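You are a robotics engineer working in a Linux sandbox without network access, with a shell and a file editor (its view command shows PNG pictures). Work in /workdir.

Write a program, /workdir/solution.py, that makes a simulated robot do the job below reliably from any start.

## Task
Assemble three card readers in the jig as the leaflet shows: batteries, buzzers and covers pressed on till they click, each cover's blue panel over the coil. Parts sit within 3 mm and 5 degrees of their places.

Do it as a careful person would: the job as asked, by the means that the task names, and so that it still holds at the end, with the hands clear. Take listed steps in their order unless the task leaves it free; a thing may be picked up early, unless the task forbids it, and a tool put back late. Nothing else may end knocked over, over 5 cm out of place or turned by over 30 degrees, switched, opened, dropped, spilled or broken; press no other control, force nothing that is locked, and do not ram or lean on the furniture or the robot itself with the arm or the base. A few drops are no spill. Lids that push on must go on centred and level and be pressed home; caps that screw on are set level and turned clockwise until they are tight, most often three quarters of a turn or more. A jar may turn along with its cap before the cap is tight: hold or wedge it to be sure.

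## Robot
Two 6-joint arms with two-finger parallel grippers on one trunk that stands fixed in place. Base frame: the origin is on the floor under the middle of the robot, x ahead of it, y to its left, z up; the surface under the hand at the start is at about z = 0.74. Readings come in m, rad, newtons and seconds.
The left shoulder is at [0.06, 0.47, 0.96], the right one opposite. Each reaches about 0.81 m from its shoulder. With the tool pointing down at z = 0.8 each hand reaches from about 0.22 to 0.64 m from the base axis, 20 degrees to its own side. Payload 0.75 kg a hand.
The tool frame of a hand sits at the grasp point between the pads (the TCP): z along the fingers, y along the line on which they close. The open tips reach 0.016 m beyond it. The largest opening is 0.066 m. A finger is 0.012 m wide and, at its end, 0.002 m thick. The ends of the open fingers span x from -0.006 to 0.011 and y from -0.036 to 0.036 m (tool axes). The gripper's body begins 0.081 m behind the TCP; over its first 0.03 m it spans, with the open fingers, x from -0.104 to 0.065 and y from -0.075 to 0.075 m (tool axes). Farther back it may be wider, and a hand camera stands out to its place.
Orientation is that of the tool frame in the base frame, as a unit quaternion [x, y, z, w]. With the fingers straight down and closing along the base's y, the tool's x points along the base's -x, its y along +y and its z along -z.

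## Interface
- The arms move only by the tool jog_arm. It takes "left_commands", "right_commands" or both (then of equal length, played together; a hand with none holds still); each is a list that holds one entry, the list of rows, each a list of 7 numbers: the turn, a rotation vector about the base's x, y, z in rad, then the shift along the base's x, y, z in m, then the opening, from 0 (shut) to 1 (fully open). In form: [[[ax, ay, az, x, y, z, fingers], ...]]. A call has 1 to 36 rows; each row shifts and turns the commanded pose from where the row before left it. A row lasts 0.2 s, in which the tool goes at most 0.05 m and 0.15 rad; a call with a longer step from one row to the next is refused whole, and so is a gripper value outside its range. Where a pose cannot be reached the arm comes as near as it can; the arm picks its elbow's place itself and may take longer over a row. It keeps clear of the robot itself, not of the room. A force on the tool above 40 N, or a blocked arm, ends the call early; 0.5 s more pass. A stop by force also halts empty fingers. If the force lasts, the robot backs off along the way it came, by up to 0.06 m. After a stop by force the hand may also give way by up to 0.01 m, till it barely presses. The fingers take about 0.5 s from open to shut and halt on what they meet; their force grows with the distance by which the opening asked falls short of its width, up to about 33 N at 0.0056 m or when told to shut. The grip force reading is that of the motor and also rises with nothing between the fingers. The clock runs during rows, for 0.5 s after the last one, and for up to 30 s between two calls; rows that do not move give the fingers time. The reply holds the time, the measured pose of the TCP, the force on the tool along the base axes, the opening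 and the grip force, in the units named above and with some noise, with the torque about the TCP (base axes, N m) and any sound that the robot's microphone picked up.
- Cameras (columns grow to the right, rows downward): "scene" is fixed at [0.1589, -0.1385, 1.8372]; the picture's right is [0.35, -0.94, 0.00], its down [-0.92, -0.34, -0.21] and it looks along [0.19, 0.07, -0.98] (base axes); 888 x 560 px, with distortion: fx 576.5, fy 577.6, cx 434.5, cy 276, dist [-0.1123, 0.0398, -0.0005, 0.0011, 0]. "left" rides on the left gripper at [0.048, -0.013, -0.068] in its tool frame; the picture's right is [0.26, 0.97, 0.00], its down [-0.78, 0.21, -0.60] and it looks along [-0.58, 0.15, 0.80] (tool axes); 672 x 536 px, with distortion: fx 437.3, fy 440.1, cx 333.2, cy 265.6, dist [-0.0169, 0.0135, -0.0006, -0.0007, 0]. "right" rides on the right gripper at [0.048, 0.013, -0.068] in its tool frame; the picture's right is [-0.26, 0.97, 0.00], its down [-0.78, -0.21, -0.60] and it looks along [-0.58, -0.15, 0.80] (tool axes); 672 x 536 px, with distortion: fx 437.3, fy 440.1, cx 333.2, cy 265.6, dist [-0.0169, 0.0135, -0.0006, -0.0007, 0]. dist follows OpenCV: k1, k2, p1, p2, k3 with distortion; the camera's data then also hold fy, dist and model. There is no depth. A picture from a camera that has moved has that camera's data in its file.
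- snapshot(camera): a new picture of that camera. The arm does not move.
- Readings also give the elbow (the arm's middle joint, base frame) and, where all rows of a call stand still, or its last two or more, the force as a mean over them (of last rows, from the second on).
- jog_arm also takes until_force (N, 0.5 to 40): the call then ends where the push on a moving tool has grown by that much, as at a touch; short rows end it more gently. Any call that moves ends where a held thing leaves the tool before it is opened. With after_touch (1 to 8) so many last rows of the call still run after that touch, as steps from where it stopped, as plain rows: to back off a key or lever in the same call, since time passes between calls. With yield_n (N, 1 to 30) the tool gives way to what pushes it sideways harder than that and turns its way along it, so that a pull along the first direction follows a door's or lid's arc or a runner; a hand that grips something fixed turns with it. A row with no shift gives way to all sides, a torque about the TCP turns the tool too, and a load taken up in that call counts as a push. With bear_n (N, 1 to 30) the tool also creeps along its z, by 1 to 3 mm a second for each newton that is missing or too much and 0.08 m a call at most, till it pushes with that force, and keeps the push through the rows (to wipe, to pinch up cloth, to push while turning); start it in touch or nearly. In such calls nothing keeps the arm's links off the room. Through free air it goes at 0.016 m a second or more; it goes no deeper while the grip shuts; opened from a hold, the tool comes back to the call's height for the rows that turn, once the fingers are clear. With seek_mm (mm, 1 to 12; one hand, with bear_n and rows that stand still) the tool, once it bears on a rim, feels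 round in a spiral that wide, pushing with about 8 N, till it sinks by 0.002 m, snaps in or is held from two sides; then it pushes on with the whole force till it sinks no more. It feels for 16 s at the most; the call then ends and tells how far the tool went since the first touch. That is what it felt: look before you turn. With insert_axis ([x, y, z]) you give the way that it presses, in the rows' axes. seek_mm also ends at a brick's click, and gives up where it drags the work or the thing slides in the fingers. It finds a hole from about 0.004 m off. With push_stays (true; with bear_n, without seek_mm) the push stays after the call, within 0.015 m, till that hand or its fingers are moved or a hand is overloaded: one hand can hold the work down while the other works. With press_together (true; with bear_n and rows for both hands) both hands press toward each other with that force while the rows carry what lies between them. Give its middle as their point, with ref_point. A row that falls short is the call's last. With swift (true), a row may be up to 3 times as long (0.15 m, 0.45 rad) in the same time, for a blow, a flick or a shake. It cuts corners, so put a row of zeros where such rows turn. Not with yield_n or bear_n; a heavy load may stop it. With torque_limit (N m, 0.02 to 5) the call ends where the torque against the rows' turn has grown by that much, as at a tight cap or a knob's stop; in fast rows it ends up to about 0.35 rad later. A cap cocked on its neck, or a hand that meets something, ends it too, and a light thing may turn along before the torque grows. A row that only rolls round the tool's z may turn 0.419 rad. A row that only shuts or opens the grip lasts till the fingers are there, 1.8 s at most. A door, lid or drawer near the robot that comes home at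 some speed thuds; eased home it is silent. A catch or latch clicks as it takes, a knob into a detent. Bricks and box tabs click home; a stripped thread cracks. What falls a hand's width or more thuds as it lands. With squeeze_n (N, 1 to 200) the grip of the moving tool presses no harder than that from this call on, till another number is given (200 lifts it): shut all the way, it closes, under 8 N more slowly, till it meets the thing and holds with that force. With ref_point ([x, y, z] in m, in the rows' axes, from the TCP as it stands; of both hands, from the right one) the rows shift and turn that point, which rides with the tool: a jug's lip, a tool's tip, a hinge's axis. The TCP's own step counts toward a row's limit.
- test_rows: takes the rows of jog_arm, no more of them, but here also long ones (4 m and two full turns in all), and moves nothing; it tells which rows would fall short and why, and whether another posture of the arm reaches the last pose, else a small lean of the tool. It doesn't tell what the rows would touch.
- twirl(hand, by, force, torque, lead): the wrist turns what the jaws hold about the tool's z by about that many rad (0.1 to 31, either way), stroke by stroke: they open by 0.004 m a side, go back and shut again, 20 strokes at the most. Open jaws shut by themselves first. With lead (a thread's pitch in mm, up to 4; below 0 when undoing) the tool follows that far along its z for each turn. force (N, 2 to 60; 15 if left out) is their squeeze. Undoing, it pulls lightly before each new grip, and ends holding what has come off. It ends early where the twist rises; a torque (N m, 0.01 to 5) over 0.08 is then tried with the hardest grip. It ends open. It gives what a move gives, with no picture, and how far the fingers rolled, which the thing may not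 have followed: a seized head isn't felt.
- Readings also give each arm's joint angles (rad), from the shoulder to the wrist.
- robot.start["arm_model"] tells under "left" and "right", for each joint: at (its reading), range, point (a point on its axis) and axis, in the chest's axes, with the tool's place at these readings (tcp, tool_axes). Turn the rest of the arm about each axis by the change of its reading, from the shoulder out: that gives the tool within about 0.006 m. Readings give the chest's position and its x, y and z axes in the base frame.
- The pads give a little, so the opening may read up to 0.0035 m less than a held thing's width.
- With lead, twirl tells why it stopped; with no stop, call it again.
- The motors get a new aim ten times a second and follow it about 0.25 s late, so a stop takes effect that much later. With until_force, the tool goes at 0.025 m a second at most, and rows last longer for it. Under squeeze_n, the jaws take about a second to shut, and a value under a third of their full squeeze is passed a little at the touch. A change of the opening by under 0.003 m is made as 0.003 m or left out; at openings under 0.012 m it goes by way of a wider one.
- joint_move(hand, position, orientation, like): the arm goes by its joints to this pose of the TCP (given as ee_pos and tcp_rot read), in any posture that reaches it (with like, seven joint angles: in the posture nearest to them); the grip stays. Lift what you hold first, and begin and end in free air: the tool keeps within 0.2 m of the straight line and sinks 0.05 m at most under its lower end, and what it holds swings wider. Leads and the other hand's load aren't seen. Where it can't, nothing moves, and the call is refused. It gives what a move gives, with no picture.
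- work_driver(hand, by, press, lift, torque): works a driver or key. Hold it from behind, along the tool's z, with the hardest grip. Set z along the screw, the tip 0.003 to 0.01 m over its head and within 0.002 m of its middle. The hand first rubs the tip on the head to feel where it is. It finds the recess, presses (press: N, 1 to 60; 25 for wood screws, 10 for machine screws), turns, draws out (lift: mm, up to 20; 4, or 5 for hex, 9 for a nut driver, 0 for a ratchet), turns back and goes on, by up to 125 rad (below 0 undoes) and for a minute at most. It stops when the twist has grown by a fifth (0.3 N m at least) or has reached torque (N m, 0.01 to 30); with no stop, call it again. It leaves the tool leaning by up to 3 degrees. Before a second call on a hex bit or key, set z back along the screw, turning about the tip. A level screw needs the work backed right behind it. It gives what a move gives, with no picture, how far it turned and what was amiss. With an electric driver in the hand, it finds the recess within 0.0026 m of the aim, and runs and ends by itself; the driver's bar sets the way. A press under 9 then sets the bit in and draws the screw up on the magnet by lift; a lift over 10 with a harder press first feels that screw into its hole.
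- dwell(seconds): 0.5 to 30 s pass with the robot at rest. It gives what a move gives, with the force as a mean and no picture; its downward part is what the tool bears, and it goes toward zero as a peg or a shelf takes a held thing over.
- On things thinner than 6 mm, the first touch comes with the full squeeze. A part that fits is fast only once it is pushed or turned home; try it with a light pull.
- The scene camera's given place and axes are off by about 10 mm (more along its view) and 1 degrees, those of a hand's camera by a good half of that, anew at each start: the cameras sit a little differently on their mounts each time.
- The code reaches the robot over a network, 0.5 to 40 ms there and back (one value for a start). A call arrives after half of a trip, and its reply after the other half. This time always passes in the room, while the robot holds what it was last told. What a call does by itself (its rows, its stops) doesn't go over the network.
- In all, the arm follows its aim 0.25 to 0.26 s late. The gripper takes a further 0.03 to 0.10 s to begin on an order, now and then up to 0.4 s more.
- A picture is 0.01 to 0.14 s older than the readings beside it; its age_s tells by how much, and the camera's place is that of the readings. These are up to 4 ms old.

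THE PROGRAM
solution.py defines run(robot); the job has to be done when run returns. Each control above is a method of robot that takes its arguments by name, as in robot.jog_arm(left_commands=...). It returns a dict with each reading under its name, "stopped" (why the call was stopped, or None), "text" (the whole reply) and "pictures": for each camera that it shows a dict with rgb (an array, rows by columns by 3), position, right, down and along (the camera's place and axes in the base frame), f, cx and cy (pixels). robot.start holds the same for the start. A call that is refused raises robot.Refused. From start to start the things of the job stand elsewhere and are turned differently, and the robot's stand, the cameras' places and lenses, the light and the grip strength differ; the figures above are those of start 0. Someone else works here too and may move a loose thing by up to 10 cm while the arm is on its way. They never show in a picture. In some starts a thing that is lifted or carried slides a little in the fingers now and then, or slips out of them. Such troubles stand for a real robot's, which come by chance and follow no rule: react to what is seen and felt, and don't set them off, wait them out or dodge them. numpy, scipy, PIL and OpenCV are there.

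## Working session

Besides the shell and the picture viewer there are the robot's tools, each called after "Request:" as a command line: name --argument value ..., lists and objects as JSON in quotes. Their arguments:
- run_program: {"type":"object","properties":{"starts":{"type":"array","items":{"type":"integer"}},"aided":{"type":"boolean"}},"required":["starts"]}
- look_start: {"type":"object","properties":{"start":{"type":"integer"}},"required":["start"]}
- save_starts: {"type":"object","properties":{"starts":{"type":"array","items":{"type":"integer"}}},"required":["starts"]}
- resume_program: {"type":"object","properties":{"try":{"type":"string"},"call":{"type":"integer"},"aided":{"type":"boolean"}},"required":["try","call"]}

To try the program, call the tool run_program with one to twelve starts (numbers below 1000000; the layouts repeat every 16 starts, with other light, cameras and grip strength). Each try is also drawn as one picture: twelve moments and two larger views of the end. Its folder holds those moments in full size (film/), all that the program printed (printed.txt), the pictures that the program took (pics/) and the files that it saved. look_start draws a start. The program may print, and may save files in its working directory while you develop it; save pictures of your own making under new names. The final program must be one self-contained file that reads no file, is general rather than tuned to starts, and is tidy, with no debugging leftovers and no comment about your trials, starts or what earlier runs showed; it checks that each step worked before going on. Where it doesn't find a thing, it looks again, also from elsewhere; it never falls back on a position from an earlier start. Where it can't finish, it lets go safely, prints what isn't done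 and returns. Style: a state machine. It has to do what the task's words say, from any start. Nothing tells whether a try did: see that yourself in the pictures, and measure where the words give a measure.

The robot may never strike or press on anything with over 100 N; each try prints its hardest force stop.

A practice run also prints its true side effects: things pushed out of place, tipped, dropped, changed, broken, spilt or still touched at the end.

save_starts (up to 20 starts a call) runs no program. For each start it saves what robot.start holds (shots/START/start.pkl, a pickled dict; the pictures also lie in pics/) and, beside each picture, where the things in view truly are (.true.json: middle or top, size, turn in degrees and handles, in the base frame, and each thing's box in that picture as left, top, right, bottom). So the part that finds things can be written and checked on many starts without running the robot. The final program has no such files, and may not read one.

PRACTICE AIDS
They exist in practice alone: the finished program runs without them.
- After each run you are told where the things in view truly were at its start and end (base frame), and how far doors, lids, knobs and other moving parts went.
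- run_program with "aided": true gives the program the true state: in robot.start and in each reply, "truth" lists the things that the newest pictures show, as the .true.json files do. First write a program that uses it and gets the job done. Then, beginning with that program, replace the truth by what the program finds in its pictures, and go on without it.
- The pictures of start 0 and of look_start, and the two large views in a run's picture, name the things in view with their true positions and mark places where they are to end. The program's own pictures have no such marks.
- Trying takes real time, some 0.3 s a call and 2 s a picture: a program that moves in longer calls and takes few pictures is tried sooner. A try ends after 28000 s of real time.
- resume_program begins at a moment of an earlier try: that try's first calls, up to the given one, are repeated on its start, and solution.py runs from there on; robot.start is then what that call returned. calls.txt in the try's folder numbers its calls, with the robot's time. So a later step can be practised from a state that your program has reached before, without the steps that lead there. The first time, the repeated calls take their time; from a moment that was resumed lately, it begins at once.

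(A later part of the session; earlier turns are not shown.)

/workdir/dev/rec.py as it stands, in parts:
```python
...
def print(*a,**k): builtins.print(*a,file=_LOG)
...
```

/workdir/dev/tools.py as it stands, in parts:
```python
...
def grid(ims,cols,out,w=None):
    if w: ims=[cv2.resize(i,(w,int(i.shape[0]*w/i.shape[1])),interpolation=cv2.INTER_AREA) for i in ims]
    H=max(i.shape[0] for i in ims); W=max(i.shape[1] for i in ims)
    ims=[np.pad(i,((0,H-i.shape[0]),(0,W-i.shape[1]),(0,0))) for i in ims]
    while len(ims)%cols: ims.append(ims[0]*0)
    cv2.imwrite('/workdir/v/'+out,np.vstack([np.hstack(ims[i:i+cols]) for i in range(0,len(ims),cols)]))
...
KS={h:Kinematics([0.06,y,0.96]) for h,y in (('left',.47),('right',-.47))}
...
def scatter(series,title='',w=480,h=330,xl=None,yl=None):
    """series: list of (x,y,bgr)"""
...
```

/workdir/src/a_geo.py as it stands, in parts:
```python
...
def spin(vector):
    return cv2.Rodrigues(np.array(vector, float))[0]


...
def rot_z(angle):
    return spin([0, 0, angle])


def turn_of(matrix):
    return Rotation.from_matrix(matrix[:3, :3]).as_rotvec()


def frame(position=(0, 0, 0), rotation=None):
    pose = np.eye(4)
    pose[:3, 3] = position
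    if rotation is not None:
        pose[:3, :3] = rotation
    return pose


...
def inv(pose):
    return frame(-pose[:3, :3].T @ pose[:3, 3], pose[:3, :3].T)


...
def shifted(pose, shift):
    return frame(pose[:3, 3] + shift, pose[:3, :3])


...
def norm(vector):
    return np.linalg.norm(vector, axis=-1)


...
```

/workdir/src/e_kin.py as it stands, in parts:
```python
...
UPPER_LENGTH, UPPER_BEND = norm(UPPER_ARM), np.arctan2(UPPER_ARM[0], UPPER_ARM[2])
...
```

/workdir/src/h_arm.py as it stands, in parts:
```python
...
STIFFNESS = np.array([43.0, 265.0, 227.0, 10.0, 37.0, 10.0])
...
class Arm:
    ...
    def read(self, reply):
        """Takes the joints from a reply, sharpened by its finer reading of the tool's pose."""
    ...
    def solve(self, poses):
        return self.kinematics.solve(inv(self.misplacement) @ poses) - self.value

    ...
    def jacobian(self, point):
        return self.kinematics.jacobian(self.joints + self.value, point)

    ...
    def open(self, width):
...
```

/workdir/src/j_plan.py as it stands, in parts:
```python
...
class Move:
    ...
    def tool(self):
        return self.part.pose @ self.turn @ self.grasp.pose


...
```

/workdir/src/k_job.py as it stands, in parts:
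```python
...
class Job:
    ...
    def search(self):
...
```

Request:
run_program --starts '[6]'

```text
start 6: the program ran to its end; ended at 131 s after 308 calls; force stops 0; side effects: none; picture: runs/013_start6/film.png
truly, at the start (base frame, m): reader chassis middle [0.47, 0.144, 0.749], turned 55.0 degrees; reader board middle [0.313, 0.228, 0.756], turned -93.0 degrees; reader chassis middle [0.299, 0.351, 0.749], turned 164.0 degrees; reader board middle [0.313, 0.15, 0.756], turned -88.0 degrees; reader chassis middle [0.421, 0.303, 0.749], turned -7.0 degrees; reader board middle [0.313, 0.072, 0.756], turned -86.0 degrees; battery pack middle [0.321, -0.085, 0.747], turned -140.0 degrees; buzzer middle [0.392, -0.394, 0.747], turned -101.0 degrees; reader cover middle [0.339, -0.336, 0.75], turned -92.0 degrees; battery pack middle [0.341, -0.469, 0.747], turned -46.0 degrees; buzzer middle [0.59, -0.37, 0.747], turned -172.0 degrees; reader cover middle [0.46, -0.385, 0.75], turned -8.0 degrees; battery pack middle [0.31, -0.224, 0.747], turned -135.0 degrees; buzzer middle [0.26, -0.118, 0.747], turned -178.0 degrees; reader cover middle [0.442, -0.571, 0.75], turned 33.0 degrees; leaflet middle [0.611, -0.088, 0.887], turned -90.0 degrees
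truly, at the end (base frame, m): reader chassis middle [0.47, 0.144, 0.749], turned 55.0 degrees; reader board middle [0.313, 0.228, 0.756], turned -93.0 degrees; reader chassis middle [0.299, 0.351, 0.749], turned 164.0 degrees; reader board middle [0.313, 0.15, 0.756], turned -88.0 degrees; reader chassis middle [0.421, 0.303, 0.749], turned -7.0 degrees; reader board middle [0.313, 0.072, 0.756], turned -86.0 degrees; battery pack middle [0.321, -0.085, 0.747], turned -140.0 degrees; buzzer middle [0.392, -0.394, 0.747], turned -101.0 degrees; reader cover middle [0.339, -0.336, 0.75], turned -92.0 degrees; battery pack middle [0.341, -0.469, 0.747], turned -46.0 degrees; buzzer middle [0.59, -0.37, 0.747], turned -172.0 degrees; reader cover middle [0.46, -0.385, 0.75], turned -8.0 degrees; battery pack middle [0.31, -0.224, 0.747], turned -135.0 degrees; buzzer middle [0.26, -0.118, 0.747], turned -178.0 degrees; reader cover middle [0.442, -0.571, 0.75], turned 33.0 degrees; leaflet middle [0.611, -0.088, 0.887], turned -90.0 degrees
S [-0.8  0.8  1.2  0.0  0.8 -0.0]
N [-0.5  0.4  1.8  0.0  0.9 -0.5]
```

```bash
cd /workdir && cat > dev/r4.py <<'E'
exec(open('/workdir/dev/rp.py').read())
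O,P=pickle.load(open('runs/013_start6/out.pkl','rb'))
for b,t,r in P[:4]: print(t,r)
ims=[]
for name in 'SN':
    S=[o for o in O if o[0][0]==name]; a=np.array([o[1] for o in S]); q=np.array([o[2] for o in S]); n=np.arange(len(S))
    for j in range(6):
        ims.append(scatter([(n,(a-a[0])[:,j]*1e3,(0,0,255),1),(n,(q-a[0])[:,j]*1e3,(255,0,0),1)],'%s joint %d aim red, reading blue'%(name,j),w=500,h=260))
grid(ims,3,'a.png')
E
python3 dev/r4.py
```

```text
left hand would fall short: row 3 (row 3: the arm would meet the robot's body; short by 0.076 m and 0.0 rad; no clear posture reaches the last pose from here) {'stopped': None, 'left hand would fall short': "row 3 (row 3: the arm would meet the robot's body; short by 0.076 m and 0.0 rad; no clear posture reaches the last pose from here)"}
left hand would fall short: row 3 (row 3: the arm would meet the robot's body; short by 0.101 m and 0.0 rad; no clear posture reaches the last pose from here) {'stopped': None, 'left hand would fall short': "row 3 (row 3: the arm would meet the robot's body; short by 0.101 m and 0.0 rad; no clear posture reaches the last pose from here)"}
left hand would fall short: row 3 (row 3: the arm would meet the robot's body; short by 0.115 m and 0.0 rad; no clear posture reaches the last pose from here) {'stopped': None, 'left hand would fall short': "row 3 (row 3: the arm would meet the robot's body; short by 0.115 m and 0.0 rad; no clear posture reaches the last pose from here)"}
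left hand would fall short: row 3 (row 3: the arm would meet the robot's body; short by 0.081 m and 0.0 rad; no clear posture reaches the last pose from here) {'stopped': None, 'left hand would fall short': "row 3 (row 3: the arm would meet the robot's body; short by 0.081 m and 0.0 rad; no clear posture reaches the last pose from here)"}
```

View /workdir/v/a.png

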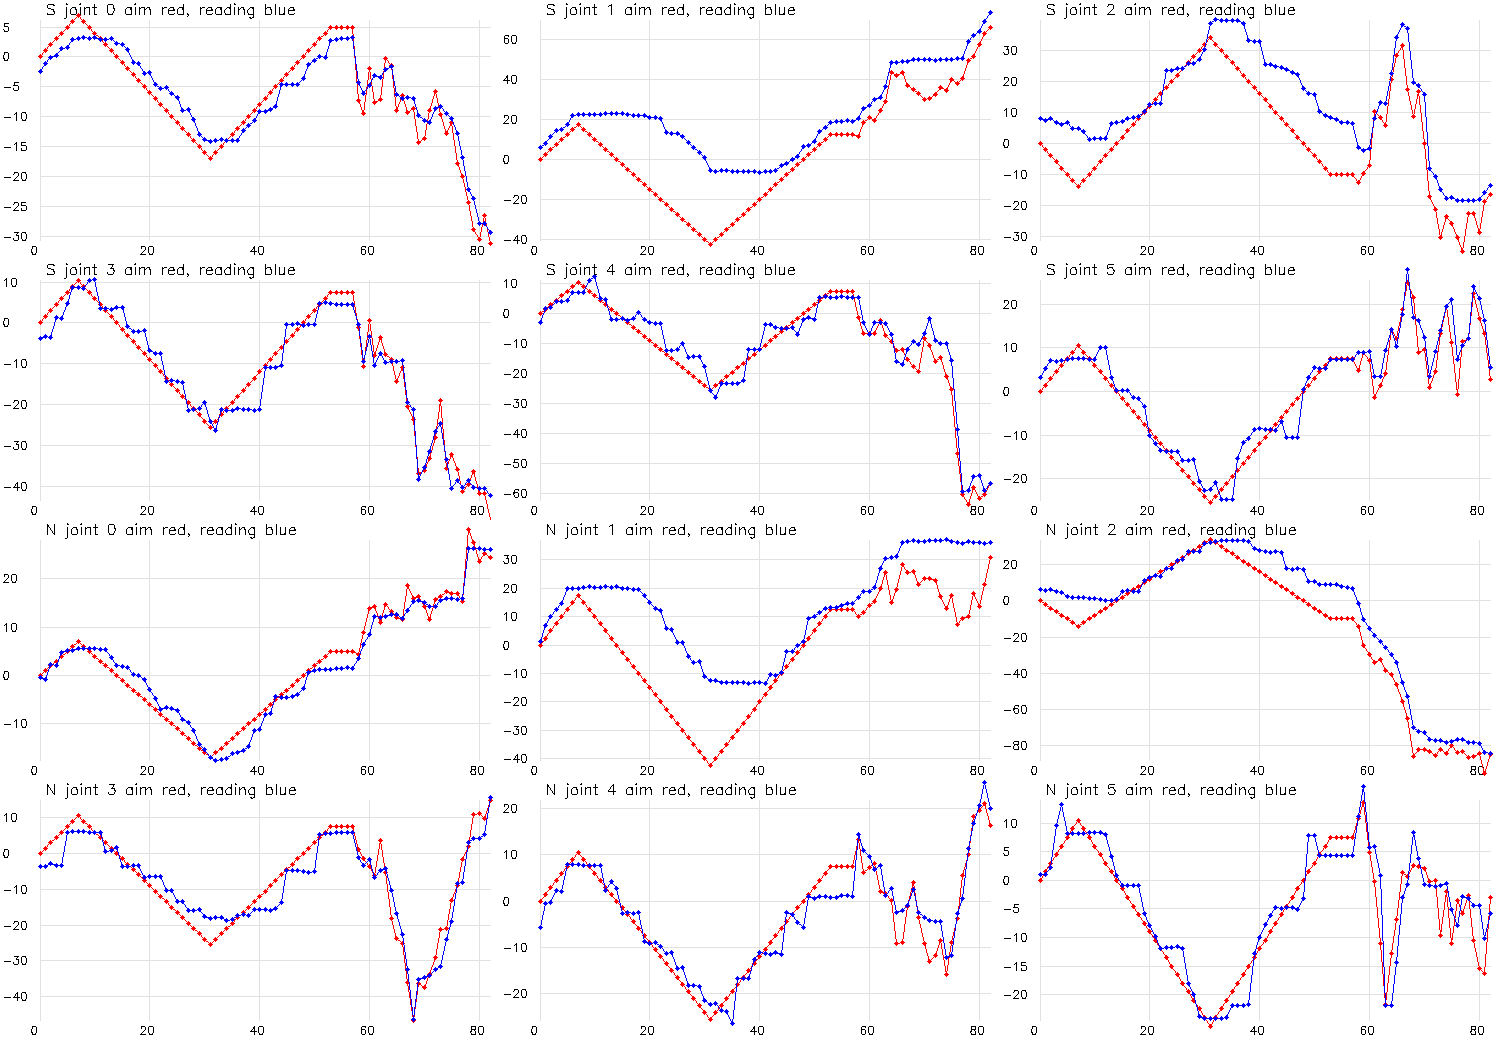

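```bash
cd /workdir && cat > dev/r4.py <<'E'
exec(open('/workdir/dev/rp.py').read())
import re
O,P=pickle.load(open('runs/013_start6/out.pkl','rb')); K=KS['left']
ims=[]
for name in 'SN':
    S=[o for o in O if o[0][0]==name]; a=np.array([o[1] for o in S]); q=np.array([o[2] for o in S]); n=np.arange(len(S)); tau=[]
    for o in S:
        J=K.jacobian(o[2]); F=np.array(o[4]); wr=J[3:,3:].T@o[5]; T=np.linalg.solve(J[3:,3:].T,wr-J[:3,3:].T@F); tau.append(J.T@np.r_[F,T])
    tau=np.array(tau)
    for j in range(6):
        ims.append(scatter([(n,(q-a)[:,j]*1e3,(0,0,255),1),(n,tau[:,j]/STIFFNESS[j]*1e3,(255,0,0),1)],'%s joint %d: q-a red, tau/K blue'%(name,j),w=500,h=260))
grid(ims,3,'a.png')
rows=[]
for b,t,r in P:
    m=re.search(r"row 3 \(row 3: ([^;]*); short by ([\d.]+) m and ([\d.]+)",t)
    if not m or 'row 1' in t or 'row 2' in t or 'body' not in m[1]: print(b[:3,3],t[:150]); continue
    T=shifted(b,[-0.28+float(m[2]),0,0]); rows.append(T)
pickle.dump(rows,open('dev/edge.pkl','wb')); print(len(rows))
E
python3 dev/r4.py | cut -c1-200 | tail -20
```

```text
[0.42  0.01  0.802] left hand would fall short: row 1, 2, 3 (row 1: joint 6 at its end (1 is at the shoulder); short by 0.033 m and 0.279 rad; no clear posture reaches th
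[0.42  0.01  0.784] left hand would fall short: row 1, 2, 3 (row 1: joint 6 at its end (1 is at the shoulder); short by 0.048 m and 0.436 rad; no clear posture reaches th
[0.42  0.271 0.846] left hand would fall short: row 3 (row 3: joint 6 at its end (1 is at the shoulder); short by 0.176 m and 0.017 rad; no clear posture reaches the last
[0.42  0.255 0.81 ] left hand would fall short: row 3 (row 3: joint 6 at its end (1 is at the shoulder); short by 0.2 m and 0.017 rad; no clear posture reaches the last p
[0.42  0.58  0.849] left hand would fall short: row 3 (row 3: joint 6 at its end (1 is at the shoulder); short by 0.072 m and 0.017 rad; no clear posture reaches the last
[0.42  0.136 0.764] left hand would fall short: row 3 (row 3: joint 6 at its end (1 is at the shoulder); short by 0.176 m and 0.017 rad; no clear posture reaches the last
[0.42  0.23  0.803] left hand would fall short: row 3 (row 3: joint 6 at its end (1 is at the shoulder); short by 0.115 m and 0.017 rad; no clear posture reaches the last
129
```

View /workdir/v/a.png

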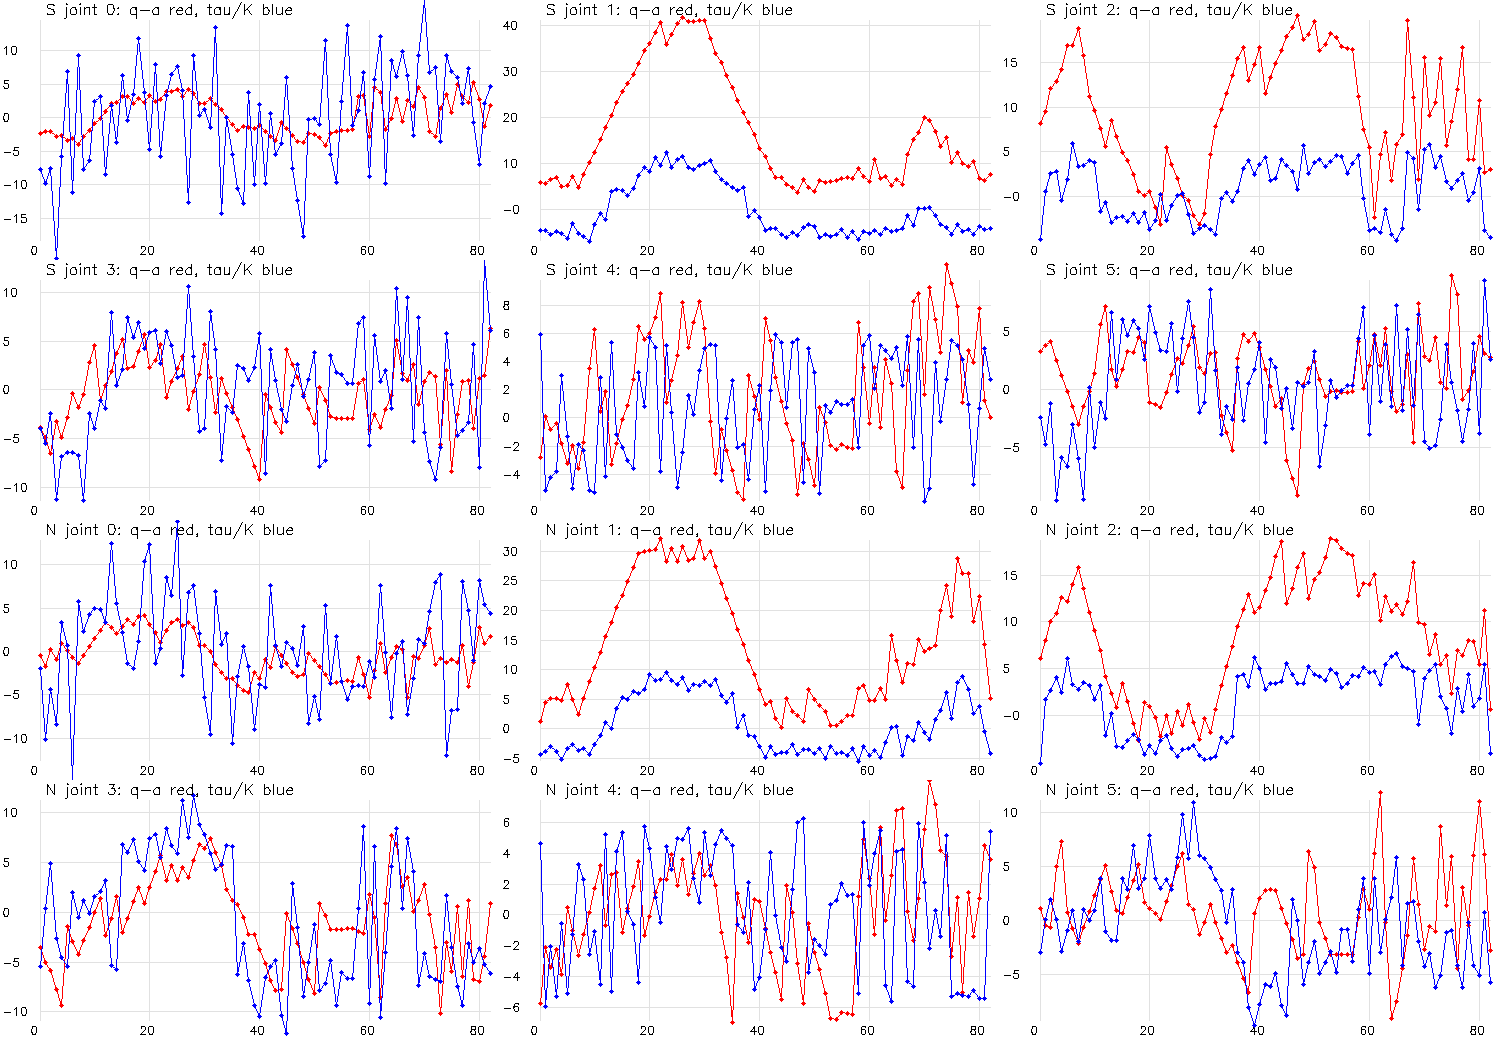

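```bash
cd /workdir && cat > dev/r5.py <<'E'
exec(open('/workdir/dev/rp.py').read())
O,P=pickle.load(open('runs/013_start6/out.pkl','rb')); K=KS['left']
a=np.array([o[1] for o in O]); q=np.array([o[2] for o in O]); tau=[]
for o in O:
    J=K.jacobian(o[2]); F=np.array(o[4]); wr=J[3:,3:].T@o[5]; T=np.linalg.solve(J[3:,3:].T,wr-J[:3,3:].T@F); tau.append(J.T@np.r_[F,T])
tau=np.array(tau)/STIFFNESS; S=np.array([o[0][0]=='S' for o in O])
def orth(M): U,_,V=np.linalg.svd(M); return U@V
def rnd(x,s): return np.round(np.asarray(x)/s)*s
H={'none':lambda R:R}
for s in (0.002,0.005,0.01): H['quat%g'%s]=lambda R,s=s:Rotation.from_quat(rnd(Rotation.from_matrix(R).as_quat(),s)).as_matrix()
for s in (0.005,0.01,0.02):
    H['mat%g'%s]=lambda R,s=s:orth(rnd(R,s)); H['vec%g'%s]=lambda R,s=s:spin(rnd(turn_of(R),s))
    H['eul%g'%s]=lambda R,s=s:Rotation.from_euler('xyz',rnd(Rotation.from_matrix(R).as_euler('xyz'),s)).as_matrix()
for name,f in H.items():
  for ps in (1e-9,0.001):
    b=np.array([K.solve(frame(rnd(K.tool(x)[:3,3],ps),f(K.tool(x)[:3,:3]))) for x in a]); res=[]
    for j in range(6):
        X=np.c_[S,~S,tau[:,j]*(j>0),np.sign(q-np.roll(q,1,0))[:,j]*(j==0)]; y=(q-b)[:,j]; c=np.linalg.lstsq(X,y,rcond=None)[0]; res.append((y-X@c).std()*1e3)
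    print('%10s %.3f'%(name,ps),np.round(res,2))
E
python3 dev/r5.py
```

```text
      none 0.000 [2.04 2.76 3.85 3.5  3.93 3.55]
      none 0.001 [2.13 2.88 4.28 3.53 4.13 3.67]
 quat0.002 0.000 [2.06 2.84 4.08 3.89 4.42 3.95]
 quat0.002 0.001 [2.17 2.96 4.49 3.94 4.61 4.11]
 quat0.005 0.000 [2.27 3.02 4.67 5.43 5.66 5.95]
 quat0.005 0.001 [2.39 3.1  4.98 5.49 5.79 6.13]
  quat0.01 0.000 [ 3.1   4.08  7.8   8.9  10.05  9.91]
  quat0.01 0.001 [ 3.12  4.08  8.07  8.88 10.27  9.83]
  mat0.005 0.000 [2.06 2.85 3.95 3.61 4.14 3.76]
  mat0.005 0.001 [2.14 3.   4.41 3.64 4.32 3.9 ]
  vec0.005 0.000 [2.05 2.85 4.1  3.75 4.67 4.04]
  vec0.005 0.001 [2.14 2.94 4.43 3.76 4.81 4.12]
  eul0.005 0.000 [2.06 2.79 4.22 4.06 4.61 4.33]
  eul0.005 0.001 [2.15 2.86 4.4  4.12 4.61 4.44]
   mat0.01 0.000 [2.34 2.94 4.75 4.69 5.48 4.99]
   mat0.01 0.001 [2.42 3.07 5.22 4.7  5.74 5.1 ]
   vec0.01 0.000 [2.26 3.04 4.97 4.71 5.9  4.87]
   vec0.01 0.001 [2.37 3.15 5.48 4.77 6.23 5.03]
   eul0.01 0.000 [2.41 3.15 5.02 5.55 5.68 6.46]
   eul0.01 0.001 [2.5  3.23 5.29 5.57 5.79 6.6 ]
   mat0.02 0.000 [2.85 3.79 6.24 7.49 8.27 8.38]
   mat0.02 0.001 [2.91 3.82 6.42 7.52 8.33 8.41]
   vec0.02 0.000 [2.84 3.98 7.36 7.77 9.15 8.62]
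   vec0.02 0.001 [2.91 3.99 7.31 7.79 8.98 8.7 ]
   eul0.02 0.000 [ 3.    4.33  8.17  8.84 10.82  9.94]
   eul0.02 0.001 [ 3.07  4.36  8.31  8.82 10.85  9.98]
```

```bash
cd /workdir && cat > dev/r5.py <<'E'
exec(open('/workdir/dev/rp.py').read())
O,P=pickle.load(open('runs/013_start6/out.pkl','rb')); K=KS['left']
a=np.array([o[1] for o in O]); q=np.array([o[2] for o in O])
T=np.array([K.tool(x) for x in a]); Q=np.array([K.tool(x) for x in q])
# orientation error, with the part due to shoulder, elbow and waist friction left out
qq=a.copy(); qq[:,3:]=q[:,3:]; E=np.array([turn_of(K.tool(x)[:3,:3]@t[:3,:3].T) for x,t in zip(qq,T)])
E-=E.mean(0); R0=Rotation.from_matrix(T[:,:3,:3]); G=Rotation.create_group('O'); res=[]
def rnd(x,s): return np.round(np.asarray(x)/s)*s
for i in range(24):
  for k in range(24):
    R=G[i]*R0*G[k]
    for s in (0.002,0.0025,0.003,0.004,0.005,0.006,0.008,0.01,0.0125,0.02):
        for name,f in (('quat',lambda:Rotation.from_quat(rnd(R.as_quat(),s))),('vec',lambda:Rotation.from_rotvec(rnd(R.as_rotvec(),s)))):
            e=(G[i].inv()*f()*G[k].inv()*R0.inv()).as_rotvec(); e-=e.mean(0)
            res.append(((e*E).sum()/np.sqrt((e*e).sum()*(E*E).sum()),name,s,i,k))
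res.sort(reverse=True)
for r in res[:12]: print(r)
print(E.std(0))
E
python3 dev/r5.py
```

```text
(np.float64(0.15505002675429297), 'vec', 0.006, 9, 7)
(np.float64(0.15505002675429116), 'vec', 0.006, 5, 0)
(np.float64(0.15505002675429097), 'vec', 0.006, 3, 8)
(np.float64(0.15505002675429028), 'vec', 0.006, 2, 11)
(np.float64(0.15505002675429017), 'vec', 0.006, 14, 17)
(np.float64(0.15505002675429008), 'vec', 0.006, 22, 19)
(np.float64(0.15505002675428997), 'vec', 0.006, 1, 5)
(np.float64(0.1550500267542899), 'vec', 0.006, 15, 18)
(np.float64(0.15505002675428986), 'vec', 0.006, 4, 4)
(np.float64(0.15505002675428983), 'vec', 0.006, 18, 16)
(np.float64(0.15505002675428983), 'vec', 0.006, 11, 1)
(np.float64(0.1550500267542898), 'vec', 0.006, 23, 12)
[0.004 0.003 0.003]
```

```bash
cd /workdir && cat > dev/r5.py <<'E'
exec(open('/workdir/dev/rp.py').read())
K=KS['left']; ims=[]
O,P=pickle.load(open('runs/013_start6/out.pkl','rb')); O2=pickle.load(open('runs/010_start6/out.pkl','rb'))
for S in (O[:58],O[83:141],O2[48:112]):
    a=np.array([o[1] for o in S]); q=np.array([o[2] for o in S]); qq=a.copy(); qq[:,3:]=q[:,3:]; n=np.arange(len(a))
    R0=K.tool(a[0])[:3,:3]
    A=np.array([turn_of(K.tool(x)[:3,:3]@R0.T) for x in a])*1e3; B=np.array([turn_of(K.tool(x)[:3,:3]@R0.T) for x in qq])*1e3
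    for j in range(3): ims.append(scatter([(n,A[:,j],(0,0,255),1),(n,B[:,j],(255,0,0),1)],'rot '+'xyz'[j],w=500,h=300))
grid(ims,3,'a.png')
E
python3 dev/r5.py
```

```text
(no output)
```

View /workdir/v/a.png

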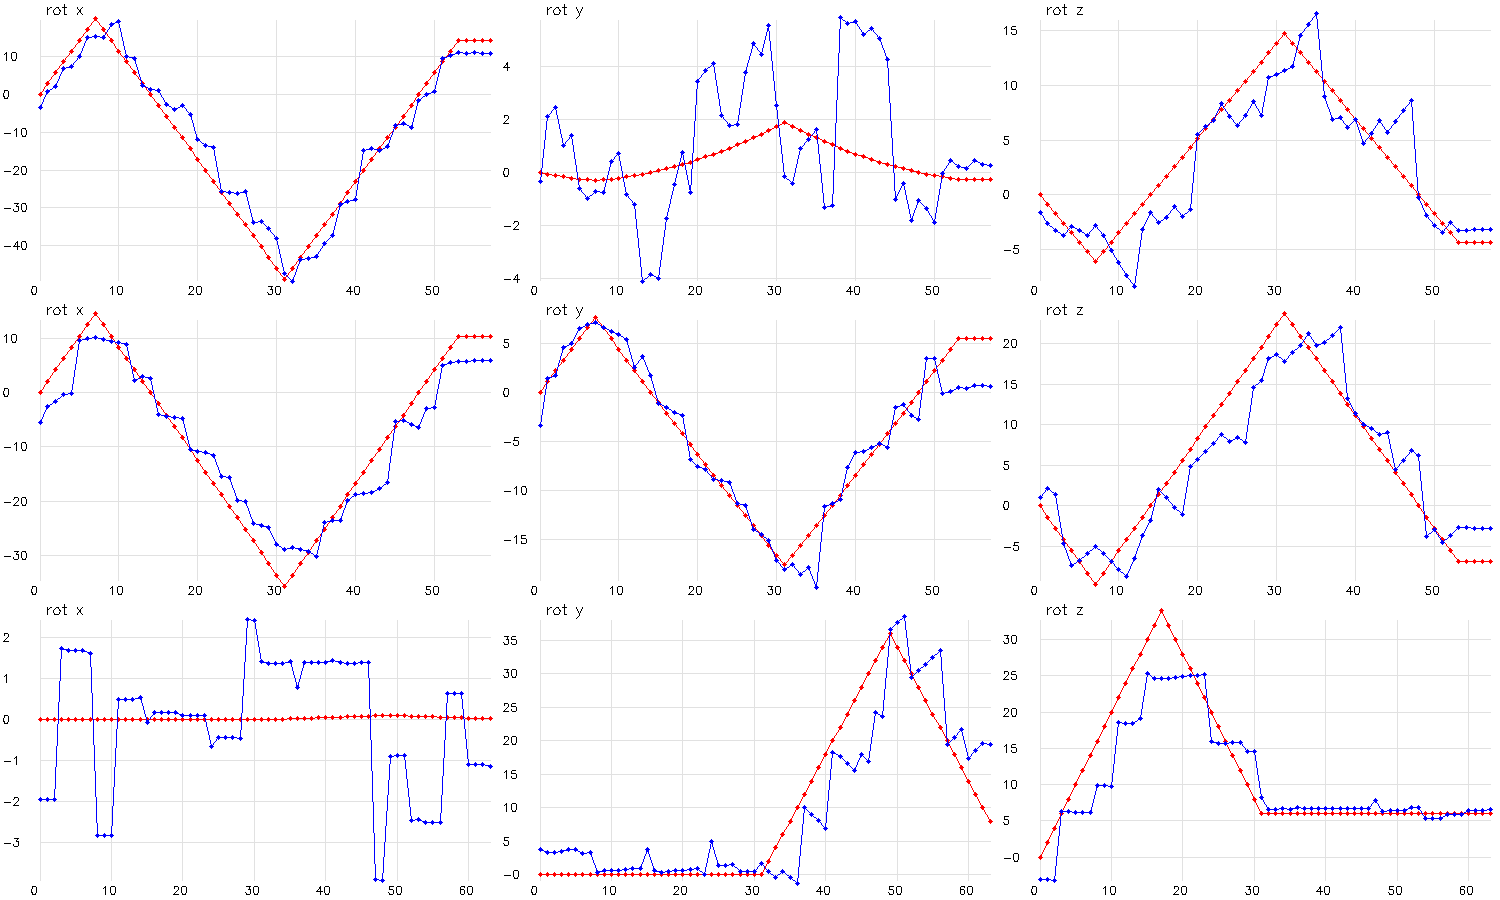

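```bash
cd /workdir && cat > dev/r6.py <<'E'
exec(open('/workdir/dev/rp.py').read())
A=pickle.load(open('/workdir/dev/mot12.pkl','rb')); last={}; lag={}
for m in A:
    J=KS[m['h']].jacobian(m['q']); F=m['w'][:3]; wr=J[3:,3:].T@m['w'][3:]; T=np.linalg.solve(J[3:,3:].T,wr-J[:3,3:].T@F); m['tau']=J.T@np.r_[F,T]
    k=m['run'],m['h']; m['tau0']=last.get(k,m['tau']); last[k]=m['tau']; m['J']=J
pickle.dump(A,open('/workdir/dev/mot12.pkl','wb'))
B=[m for m in A if not m['stopped'] and m['state'] in('grip',) and m['rows']==1 and norm(m['aim']-m['aim0'])>1e-4]
q=np.array([m['q'] for m in B]); tau=np.array([m['tau'] for m in B]); tau0=np.array([m['tau0'] for m in B]); dq=(q-np.array([m['q0'] for m in B]))*1e3; da=np.array([m['aim']-m['aim0'] for m in B])*1e3
l1=0.62*np.sin(q[:,1]+UPPER_BEND)+0.38*np.sin(q[:,1]+q[:,2]); l2=np.sin(q[:,1]+q[:,2]); l4=np.sin(q[:,1]+q[:,2]+q[:,4])
ims=[]
for j,x in ((1,l1),(2,l2),(4,l4)):
    p=dq[:,j]>1.5; n=dq[:,j]<-1.5; z=~p&~n
    ims.append(scatter([(x[z],tau[z,j],(190,190,190)),(x[p],tau[p,j],(0,0,255)),(x[n],tau[n,j],(255,0,0))],'joint %d tau red=moved+ blue=moved-'%j))
for j in (1,2,4):
    p=dq[:,j]>1.5; n=dq[:,j]<-1.5; z=~p&~n; x=(tau-tau0)[:,j]; y=(da-dq)[:,j]
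    ims.append(scatter([(x[z],y[z],(190,190,190)),(x[p],y[p],(0,0,255)),(x[n],y[n],(255,0,0))],'joint %d da-dq vs dtau'%j))
    c=np.polyfit(x,y,1); print(j,c,(y-np.polyval(c,x)).std())
grid(ims,3,'a.png')
E
python3 dev/r6.py
```

```text
1 [-6.786 -0.076] 3.434970027606526
2 [-8.566  0.178] 4.258997803860745
4 [-17.001  -0.068] 2.3607110418377064
```

View /workdir/v/a.png

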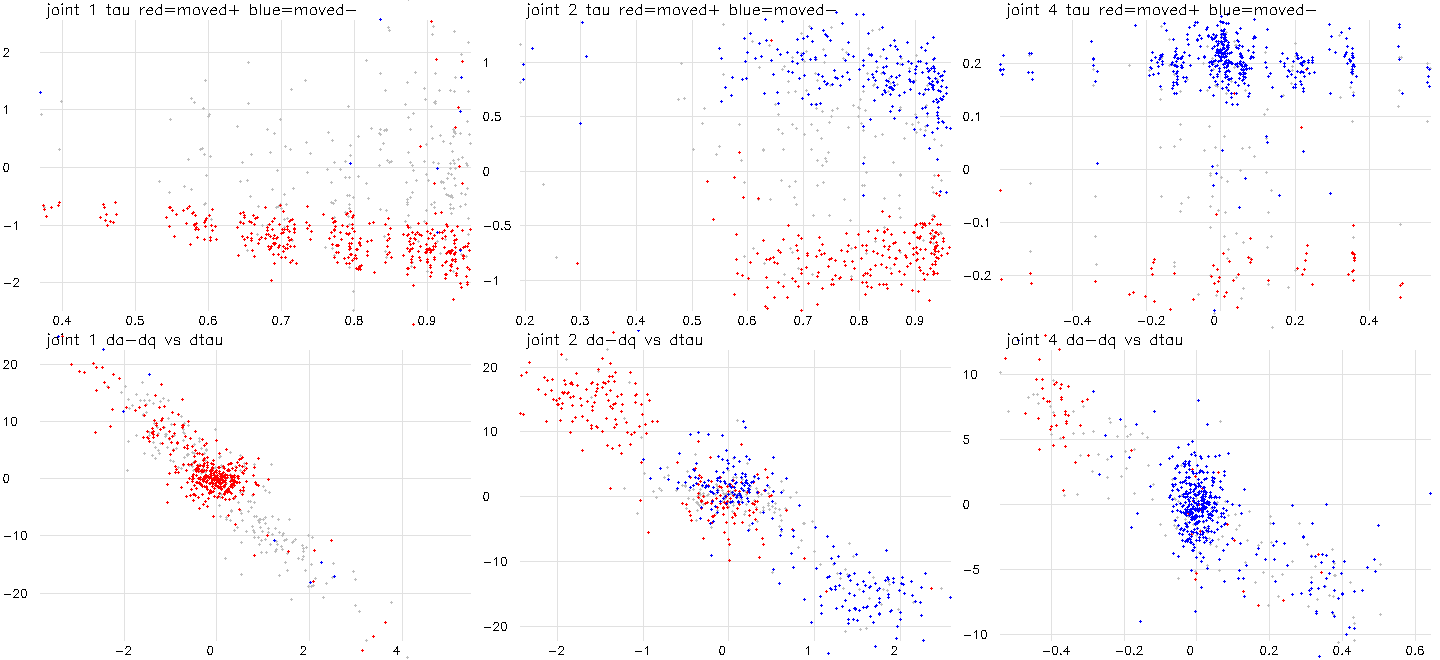

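```bash
cd /workdir && cat > dev/r7.py <<'E'
exec(open('/workdir/dev/rp.py').read())
from scipy.optimize import minimize
A=pickle.load(open('/workdir/dev/mot12.pkl','rb'))
def lever(q): return 0.62*np.sin(q[1]+UPPER_BEND)+0.38*np.sin(q[1]+q[2])
def evalu(play,blend,thr=(1,1,1,1,1,1),show=False):
    slack={}; E=[]; D=[]; play=np.array(play)*1e-3; blend=np.array(blend); thr=np.array(thr)*1e-3
    for m in A:
        k=m['run'],m['h']; s=slack.get(k,play/2); da=m['aim']-m['aim0']; dq=m['q']-m['q0']
        if not m['stopped'] and m['state']=='grip' and m['rows']==1 and norm(da)>1e-4:
            p=np.clip(0,da-s,da-s+play); e=dq-p; D.append(e); E.append(m['J'][:3]@e@rot_z(m['q'][0]))
        s=np.clip(s-da+dq,0,play); t=m['tau']
        meas=np.clip(np.array([0,7.5*(t[1]+0.3+1.2*lever(m['q'])),8.8*(t[2]+0.8),25*(t[3]+0.08),17*(t[4]+0.2),0])*1e-3,0,play)
        s=np.where(dq>0.001,0,np.where(dq<-thr,play,s+blend*(meas-s))); slack[k]=s
    E=np.array(E)*1e3; D=np.array(D)*1e3
    if show: print(play*1e3,blend,'joint',D.std(0),'cart',E.std(0),'p99',np.percentile(np.abs(E),99,0))
    return E,D
evalu([4,24,14,4,3,3],[0]*6,show=1)
evalu([4,34,15,4,7,3],[0]*6,[1,4,1,1,1,1],show=1)
for b in (.3,.6,1): evalu([4,34,15,4,7,3],[0,b,b,b,b,0],[1,4,1,1,1,1],show=1)
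for p in ([3,30,13,3,5,2],[5,38,17,5,6,4],[6,45,19,6,9,6]): E,D=evalu(p,[0,.5,.5,0,.5,0],[1,4,1,1,1,1],show=1)
B=[m for m in A if not m['stopped'] and m['state']=='grip' and m['rows']==1 and norm(m['aim']-m['aim0'])>1e-4]
E,D=evalu([4,34,15,4,7,3],[0,.5,.5,0,.5,0],[1,4,1,1,1,1]); el=np.array([m['q'][2] for m in B]); sz=np.array([norm(m['J'][:3]@(m['aim']-m['aim0'])) for m in B])*1e3
for lo,hi in ((0,.9),(.9,1.1),(1.1,1.5),(1.5,3)): k=(el>lo)&(el<hi); print('elbow',lo,hi,k.sum(),D[k].std(0),E[k].std(0),E[k].mean(0))
for lo,hi in ((0,2),(2,3),(3,5),(5,13)): k=(sz>lo)&(sz<hi); print('size',lo,hi,k.sum(),D[k].std(0),E[k].std(0),E[k].mean(0))
E
python3 dev/r7.py
```

```text
[ 4. 24. 14.  4.  3.  3.] [0 0 0 0 0 0] joint [1.233 4.161 3.571 1.396 2.912 2.454] cart [1.116 0.638 2.166] p99 [4.674 2.682 9.641]
[ 4. 34. 15.  4.  7.  3.] [0 0 0 0 0 0] joint [1.233 4.014 3.532 1.396 2.361 2.454] cart [1.074 0.643 2.069] p99 [4.498 2.685 9.271]
[ 4. 34. 15.  4.  7.  3.] [0.  0.3 0.3 0.3 0.3 0. ] joint [1.233 3.698 3.442 1.381 2.306 2.454] cart [0.984 0.645 1.858] p99 [4.212 2.685 7.665]
[ 4. 34. 15.  4.  7.  3.] [0.  0.6 0.6 0.6 0.6 0. ] joint [1.233 3.581 3.436 1.377 2.274 2.454] cart [0.959 0.645 1.786] p99 [3.814 2.685 7.108]
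[ 4. 34. 15.  4.  7.  3.] [0 1 1 1 1 0] joint [1.233 3.562 3.486 1.385 2.263 2.454] cart [0.966 0.646 1.771] p99 [3.813 2.685 7.073]
[ 3. 30. 13.  3.  5.  2.] [0.  0.5 0.5 0.  0.5 0. ] joint [1.392 3.565 3.661 1.465 2.438 2.618] cart [0.977 0.702 1.739] p99 [3.076 2.477 7.143]
[ 5. 38. 17.  5.  6.  4.] [0.  0.5 0.5 0.  0.5 0. ] joint [1.24  3.642 3.594 1.377 2.32  2.372] cart [1.123 0.661 1.917] p99 [4.669 2.926 8.38 ]
[ 6. 45. 19.  6.  9.  6.] [0.  0.5 0.5 0.  0.5 0. ] joint [1.359 3.695 4.06  1.388 2.441 2.415] cart [1.297 0.733 2.06 ] p99 [5.058 3.509 8.854]
elbow 0 0.9 52 [1.19  4.611 5.862 1.618 2.678 2.266] [1.244 0.822 2.619] [ 0.069 -0.067  0.551]
elbow 0.9 1.1 122 [1.425 4.582 4.242 1.02  2.472 1.875] [1.127 0.837 2.633] [ 0.167 -0.045  0.44 ]
elbow 1.1 1.5 175 [1.106 3.815 2.932 0.936 2.231 3.037] [0.777 0.595 1.647] [ 0.104 -0.053  0.149]
elbow 1.5 3 262 [1.222 2.488 2.522 1.716 2.124 2.277] [0.928 0.515 1.033] [ 0.068  0.01  -0.057]
size 0 2 48 [0.673 1.981 2.583 0.854 1.473 1.033] [0.582 0.316 0.774] [ 0.068  0.087 -0.078]
size 2 3 85 [0.716 1.741 3.32  1.359 1.976 1.738] [0.805 0.352 0.975] [0.031 0.008 0.12 ]
size 3 5 152 [0.971 3.128 3.158 1.414 2.164 2.037] [0.874 0.5   1.641] [0.027 0.01  0.234]
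size 5 13 326 [1.482 4.283 3.651 1.453 2.479 2.89 ] [1.077 0.779 2.119] [ 0.153 -0.068  0.159]
```

```bash
cd /workdir && cat >> dev/r7.py <<'E'
np.set_printoptions(precision=0,suppress=True,linewidth=200,formatter={'float':lambda x:'%3.0f'%x})
for i in np.argsort(-np.abs(E[:,2]))[:30]:
    m=B[i]; print(m['run'][-1],m['n'],'el %.2f'%m['q'][2],'da',(m['aim']-m['aim0'])*1e3,'dq',(m['q']-m['q0'])*1e3,'err',D[i],'d',(m['q']-m['aim'])[:3]*1e3,'tau1 %.1f -> %.1f'%(m['tau0'][1],m['tau'][1]),'tau2 %.1f -> %.1f'%(m['tau0'][2],m['tau'][2]))
E
python3 dev/r7.py | tail -30
```

```text
4 592 el 1.02 da [  5  28 -70  -7  39  18] dq [  1  -0 -52  -2  30  11] err [ -1 -28   3   1  -2  -4] d [ -2   6  19] tau1 2.5 -> -1.3 tau2 -0.5 -> 0.9
4 590 el 1.02 da [ -2  23 -61  -5  36  10] dq [ -1  -2 -46  -0  28   3] err [  0 -25   0   1  -1  -4] d [  2   9  15] tau1 2.3 -> -1.1 tau2 -0.6 -> 0.9
4 588 el 1.02 da [ -5  21 -55  -4  35   5] dq [  0  -2 -38  -3  28   7] err [  1 -23   2   1   0   2] d [  2  13  22] tau1 2.4 -> -0.0 tau2 -0.6 -> 0.9
4 831 el 1.25 da [  1  30 -33   1   3   1] dq [  1  27 -28   1   4   0] err [  1  27 -10  -0   0  -1] d [ -3  12  18] tau1 -1.3 -> -1.5 tau2 0.7 -> 0.9
4 206 el 0.84 da [ -3  26 -66 -10  38  17] dq [ -0  10 -49  -3  30  10] err [ -0 -16   2   2  -1  -4] d [  0   2  29] tau1 1.0 -> -1.6 tau2 -0.4 -> 0.7
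4 210 el 0.81 da [ -1  28 -50  -5  21   9] dq [  0   3 -38  -5  17  10] err [  0 -12  -3  -0  -2   1] d [  0   4  24] tau1 2.0 -> -1.4 tau2 -0.5 -> 0.7
4 1107 el 0.90 da [ -1  16 -48  10  30 -16] dq [  1   3 -32   4  23  -7] err [  1 -12   1  -3   1   6] d [ -1  26 -17] tau1 0.3 -> -1.4 tau2 -0.6 -> 0.7
7 223 el 1.13 da [  2  14 -21  -3   3   8] dq [ -0  -0  -3  -0   1   5] err [ -2 -14   3   0   1  -3] d [ -2  13  11] tau1 0.4 -> -0.8 tau2 -0.9 -> 0.9
4 204 el 0.86 da [ -1  17 -42  -6  23  12] dq [ -0  -2 -11   0   9   2] err [ -0 -18  16   3  -8  -6] d [  3   7  20] tau1 0.0 -> -1.4 tau2 -0.7 -> 0.7
0 179 el 1.59 da [  2  11   8   8 -18  -8] dq [  1  15   4   9 -15 -12] err [ -1  15  -4   1   3  -7] d [ -1   7   6] tau1 -1.4 -> -1.2 tau2 -1.0 -> -0.6
8 153 el 1.32 da [  1  17 -39   1  22  -0] dq [  0   1 -20   0  14   0] err [ -1 -16   4   0  -1   0] d [ -4   3  16] tau1 0.4 -> -1.6 tau2 -0.7 -> 0.7
0 602 el 1.48 da [ -1  15 -22   3   5  -6] dq [  0   1  -1   0  -0  -2] err [  1 -14   6   0  -0   1] d [  5  -3  11] tau1 -1.1 -> -2.2 tau2 -0.6 -> 0.7
7 216 el 1.13 da [ -6  13 -24  -6  11   7] dq [ -0   5 -12  -0   4   2] err [  2  -7  -3   2   0  -2] d [  6   9   8] tau1 0.1 -> -1.5 tau2 -0.6 -> 0.8
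4 585 el 1.05 da [ -3  24 -54  -4  29   6] dq [ -0  17 -42   0  23  -0] err [ -0  -7  -3   0   1  -3] d [ -2   5  18] tau1 -0.2 -> -1.6 tau2 -0.9 -> 0.6
4 1128 el 0.91 da [  5  37 -73   8  35 -10] dq [  1  34 -66  10  32 -16] err [ -0  -4  -9   6   5  -6] d [ -4   3  28] tau1 -2.2 -> -1.3 tau2 0.1 -> 0.8
4 101 el 1.10 da [-10   9   7   3 -17 -10] dq [-13   9   5   2 -18  -7] err [ -7   9  -2   2  -0   3] d [  2   8  -1] tau1 -2.2 -> -1.4 tau2 -0.9 -> -0.9
8 77 el 1.17 da [ -6  10   5  -0 -16  -5] dq [ -3  12  -2   0  -7  -3] err [ -2  12  -7   0   8  -1] d [  5   7  15] tau1 -1.2 -> -1.1 tau2 1.1 -> 0.5
4 1115 el 0.91 da [ -2   9   3  -3 -12   3] dq [ -2  -0   7  -2 -14   4] err [ -0  -9   4   0  -2   1] d [  5  37 -27] tau1 0.6 -> -0.0 tau2 -0.8 -> -0.8
7 663 el 0.95 da [ -1 -12  18   1  -6  -2] dq [  0   0  19   2  -7  -2] err [  0   0  16   1  -1   0] d [ -2  30  -6] tau1 -0.5 -> 1.3 tau2 -0.8 -> -0.5
4 584 el 1.09 da [  5  -5  34   4 -29  -4] dq [ -0   1  33   5 -37  -5] err [ -1   1  14   1  -8  -1] d [ -5  12   6] tau1 -1.4 -> -0.2 tau2 0.5 -> -0.9
4 1104 el 0.91 da [  0  17 -35   5  16  -7] dq [  0   9 -17  -0  10  -0] err [  0  -8   2  -2   1   4] d [ -0  27 -27] tau1 -0.8 -> -2.3 tau2 -0.9 -> 0.4
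7 18 el 0.84 da [ -4  27 -33   0   6  -3] dq [ -2  25 -14   1   0  -2] err [  2  -3  20   1   0  -1] d [  3   1  25] tau1 -2.1 -> -1.4 tau2 -0.6 -> 0.8
7 214 el 1.13 da [  1  11 -16  -2   2   5] dq [ -0   6  -5  -0  -0  -0] err [ -0  -6  -4  -0  -2  -2] d [  1   6  13] tau1 -1.1 -> -1.3 tau2 0.1 -> 0.9
0 58 el 1.22 da [  1   9   8   0 -17   1] dq [ -0   7  11  -0 -18  -0] err [ -2   7   2  -0  -4  -0] d [ -2   1   7] tau1 -1.5 -> -1.2 tau2 -1.1 -> -0.8
4 205 el 0.89 da [  5  -8  36   6 -28  -9] dq [  0   3  28   3 -24  -5] err [ -1   3   7   1  -3   1] d [ -2  18  12] tau1 -1.4 -> 1.0 tau2 0.7 -> -0.4
0 617 el 1.48 da [ -1  21 -33   6  11  -9] dq [  0   8  -9   2   0 -18] err [  1 -13   9   0  -3 -12] d [  2  -9  23] tau1 -1.5 -> -3.4 tau2 -0.8 -> 0.4
4 524 el 1.47 da [  3  10   9   1 -19   2] dq [  1   9   7  -0 -18   0] err [  1   9  -2  -1  -6  -2] d [ -1  11  -4] tau1 -0.8 -> -0.9 tau2 -0.3 -> -0.6
7 907 el 1.92 da [  5  12  11   1 -23   4] dq [  3  12   8  -0 -21   1] err [  2  12  -3  -0   3  -3] d [ -2  12  -7] tau1 -1.0 -> -1.5 tau2 -0.9 -> -1.3
0 549 el 1.48 da [ -5  18 -28   5   7 -11] dq [  1  10 -12   4  -0 -25] err [  5  -8   1   3  -0 -17] d [  5  -3  13] tau1 -1.0 -> -3.6 tau2 -0.8 -> 0.1
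7 746 el 1.75 da [  5  11   9   1 -21   3] dq [  1   9   8   1 -17   0] err [ -0   9  -2  -0   4   0] d [ -6   6   2] tau1 -1.1 -> -1.5 tau2 -0.8 -> -1.0
```

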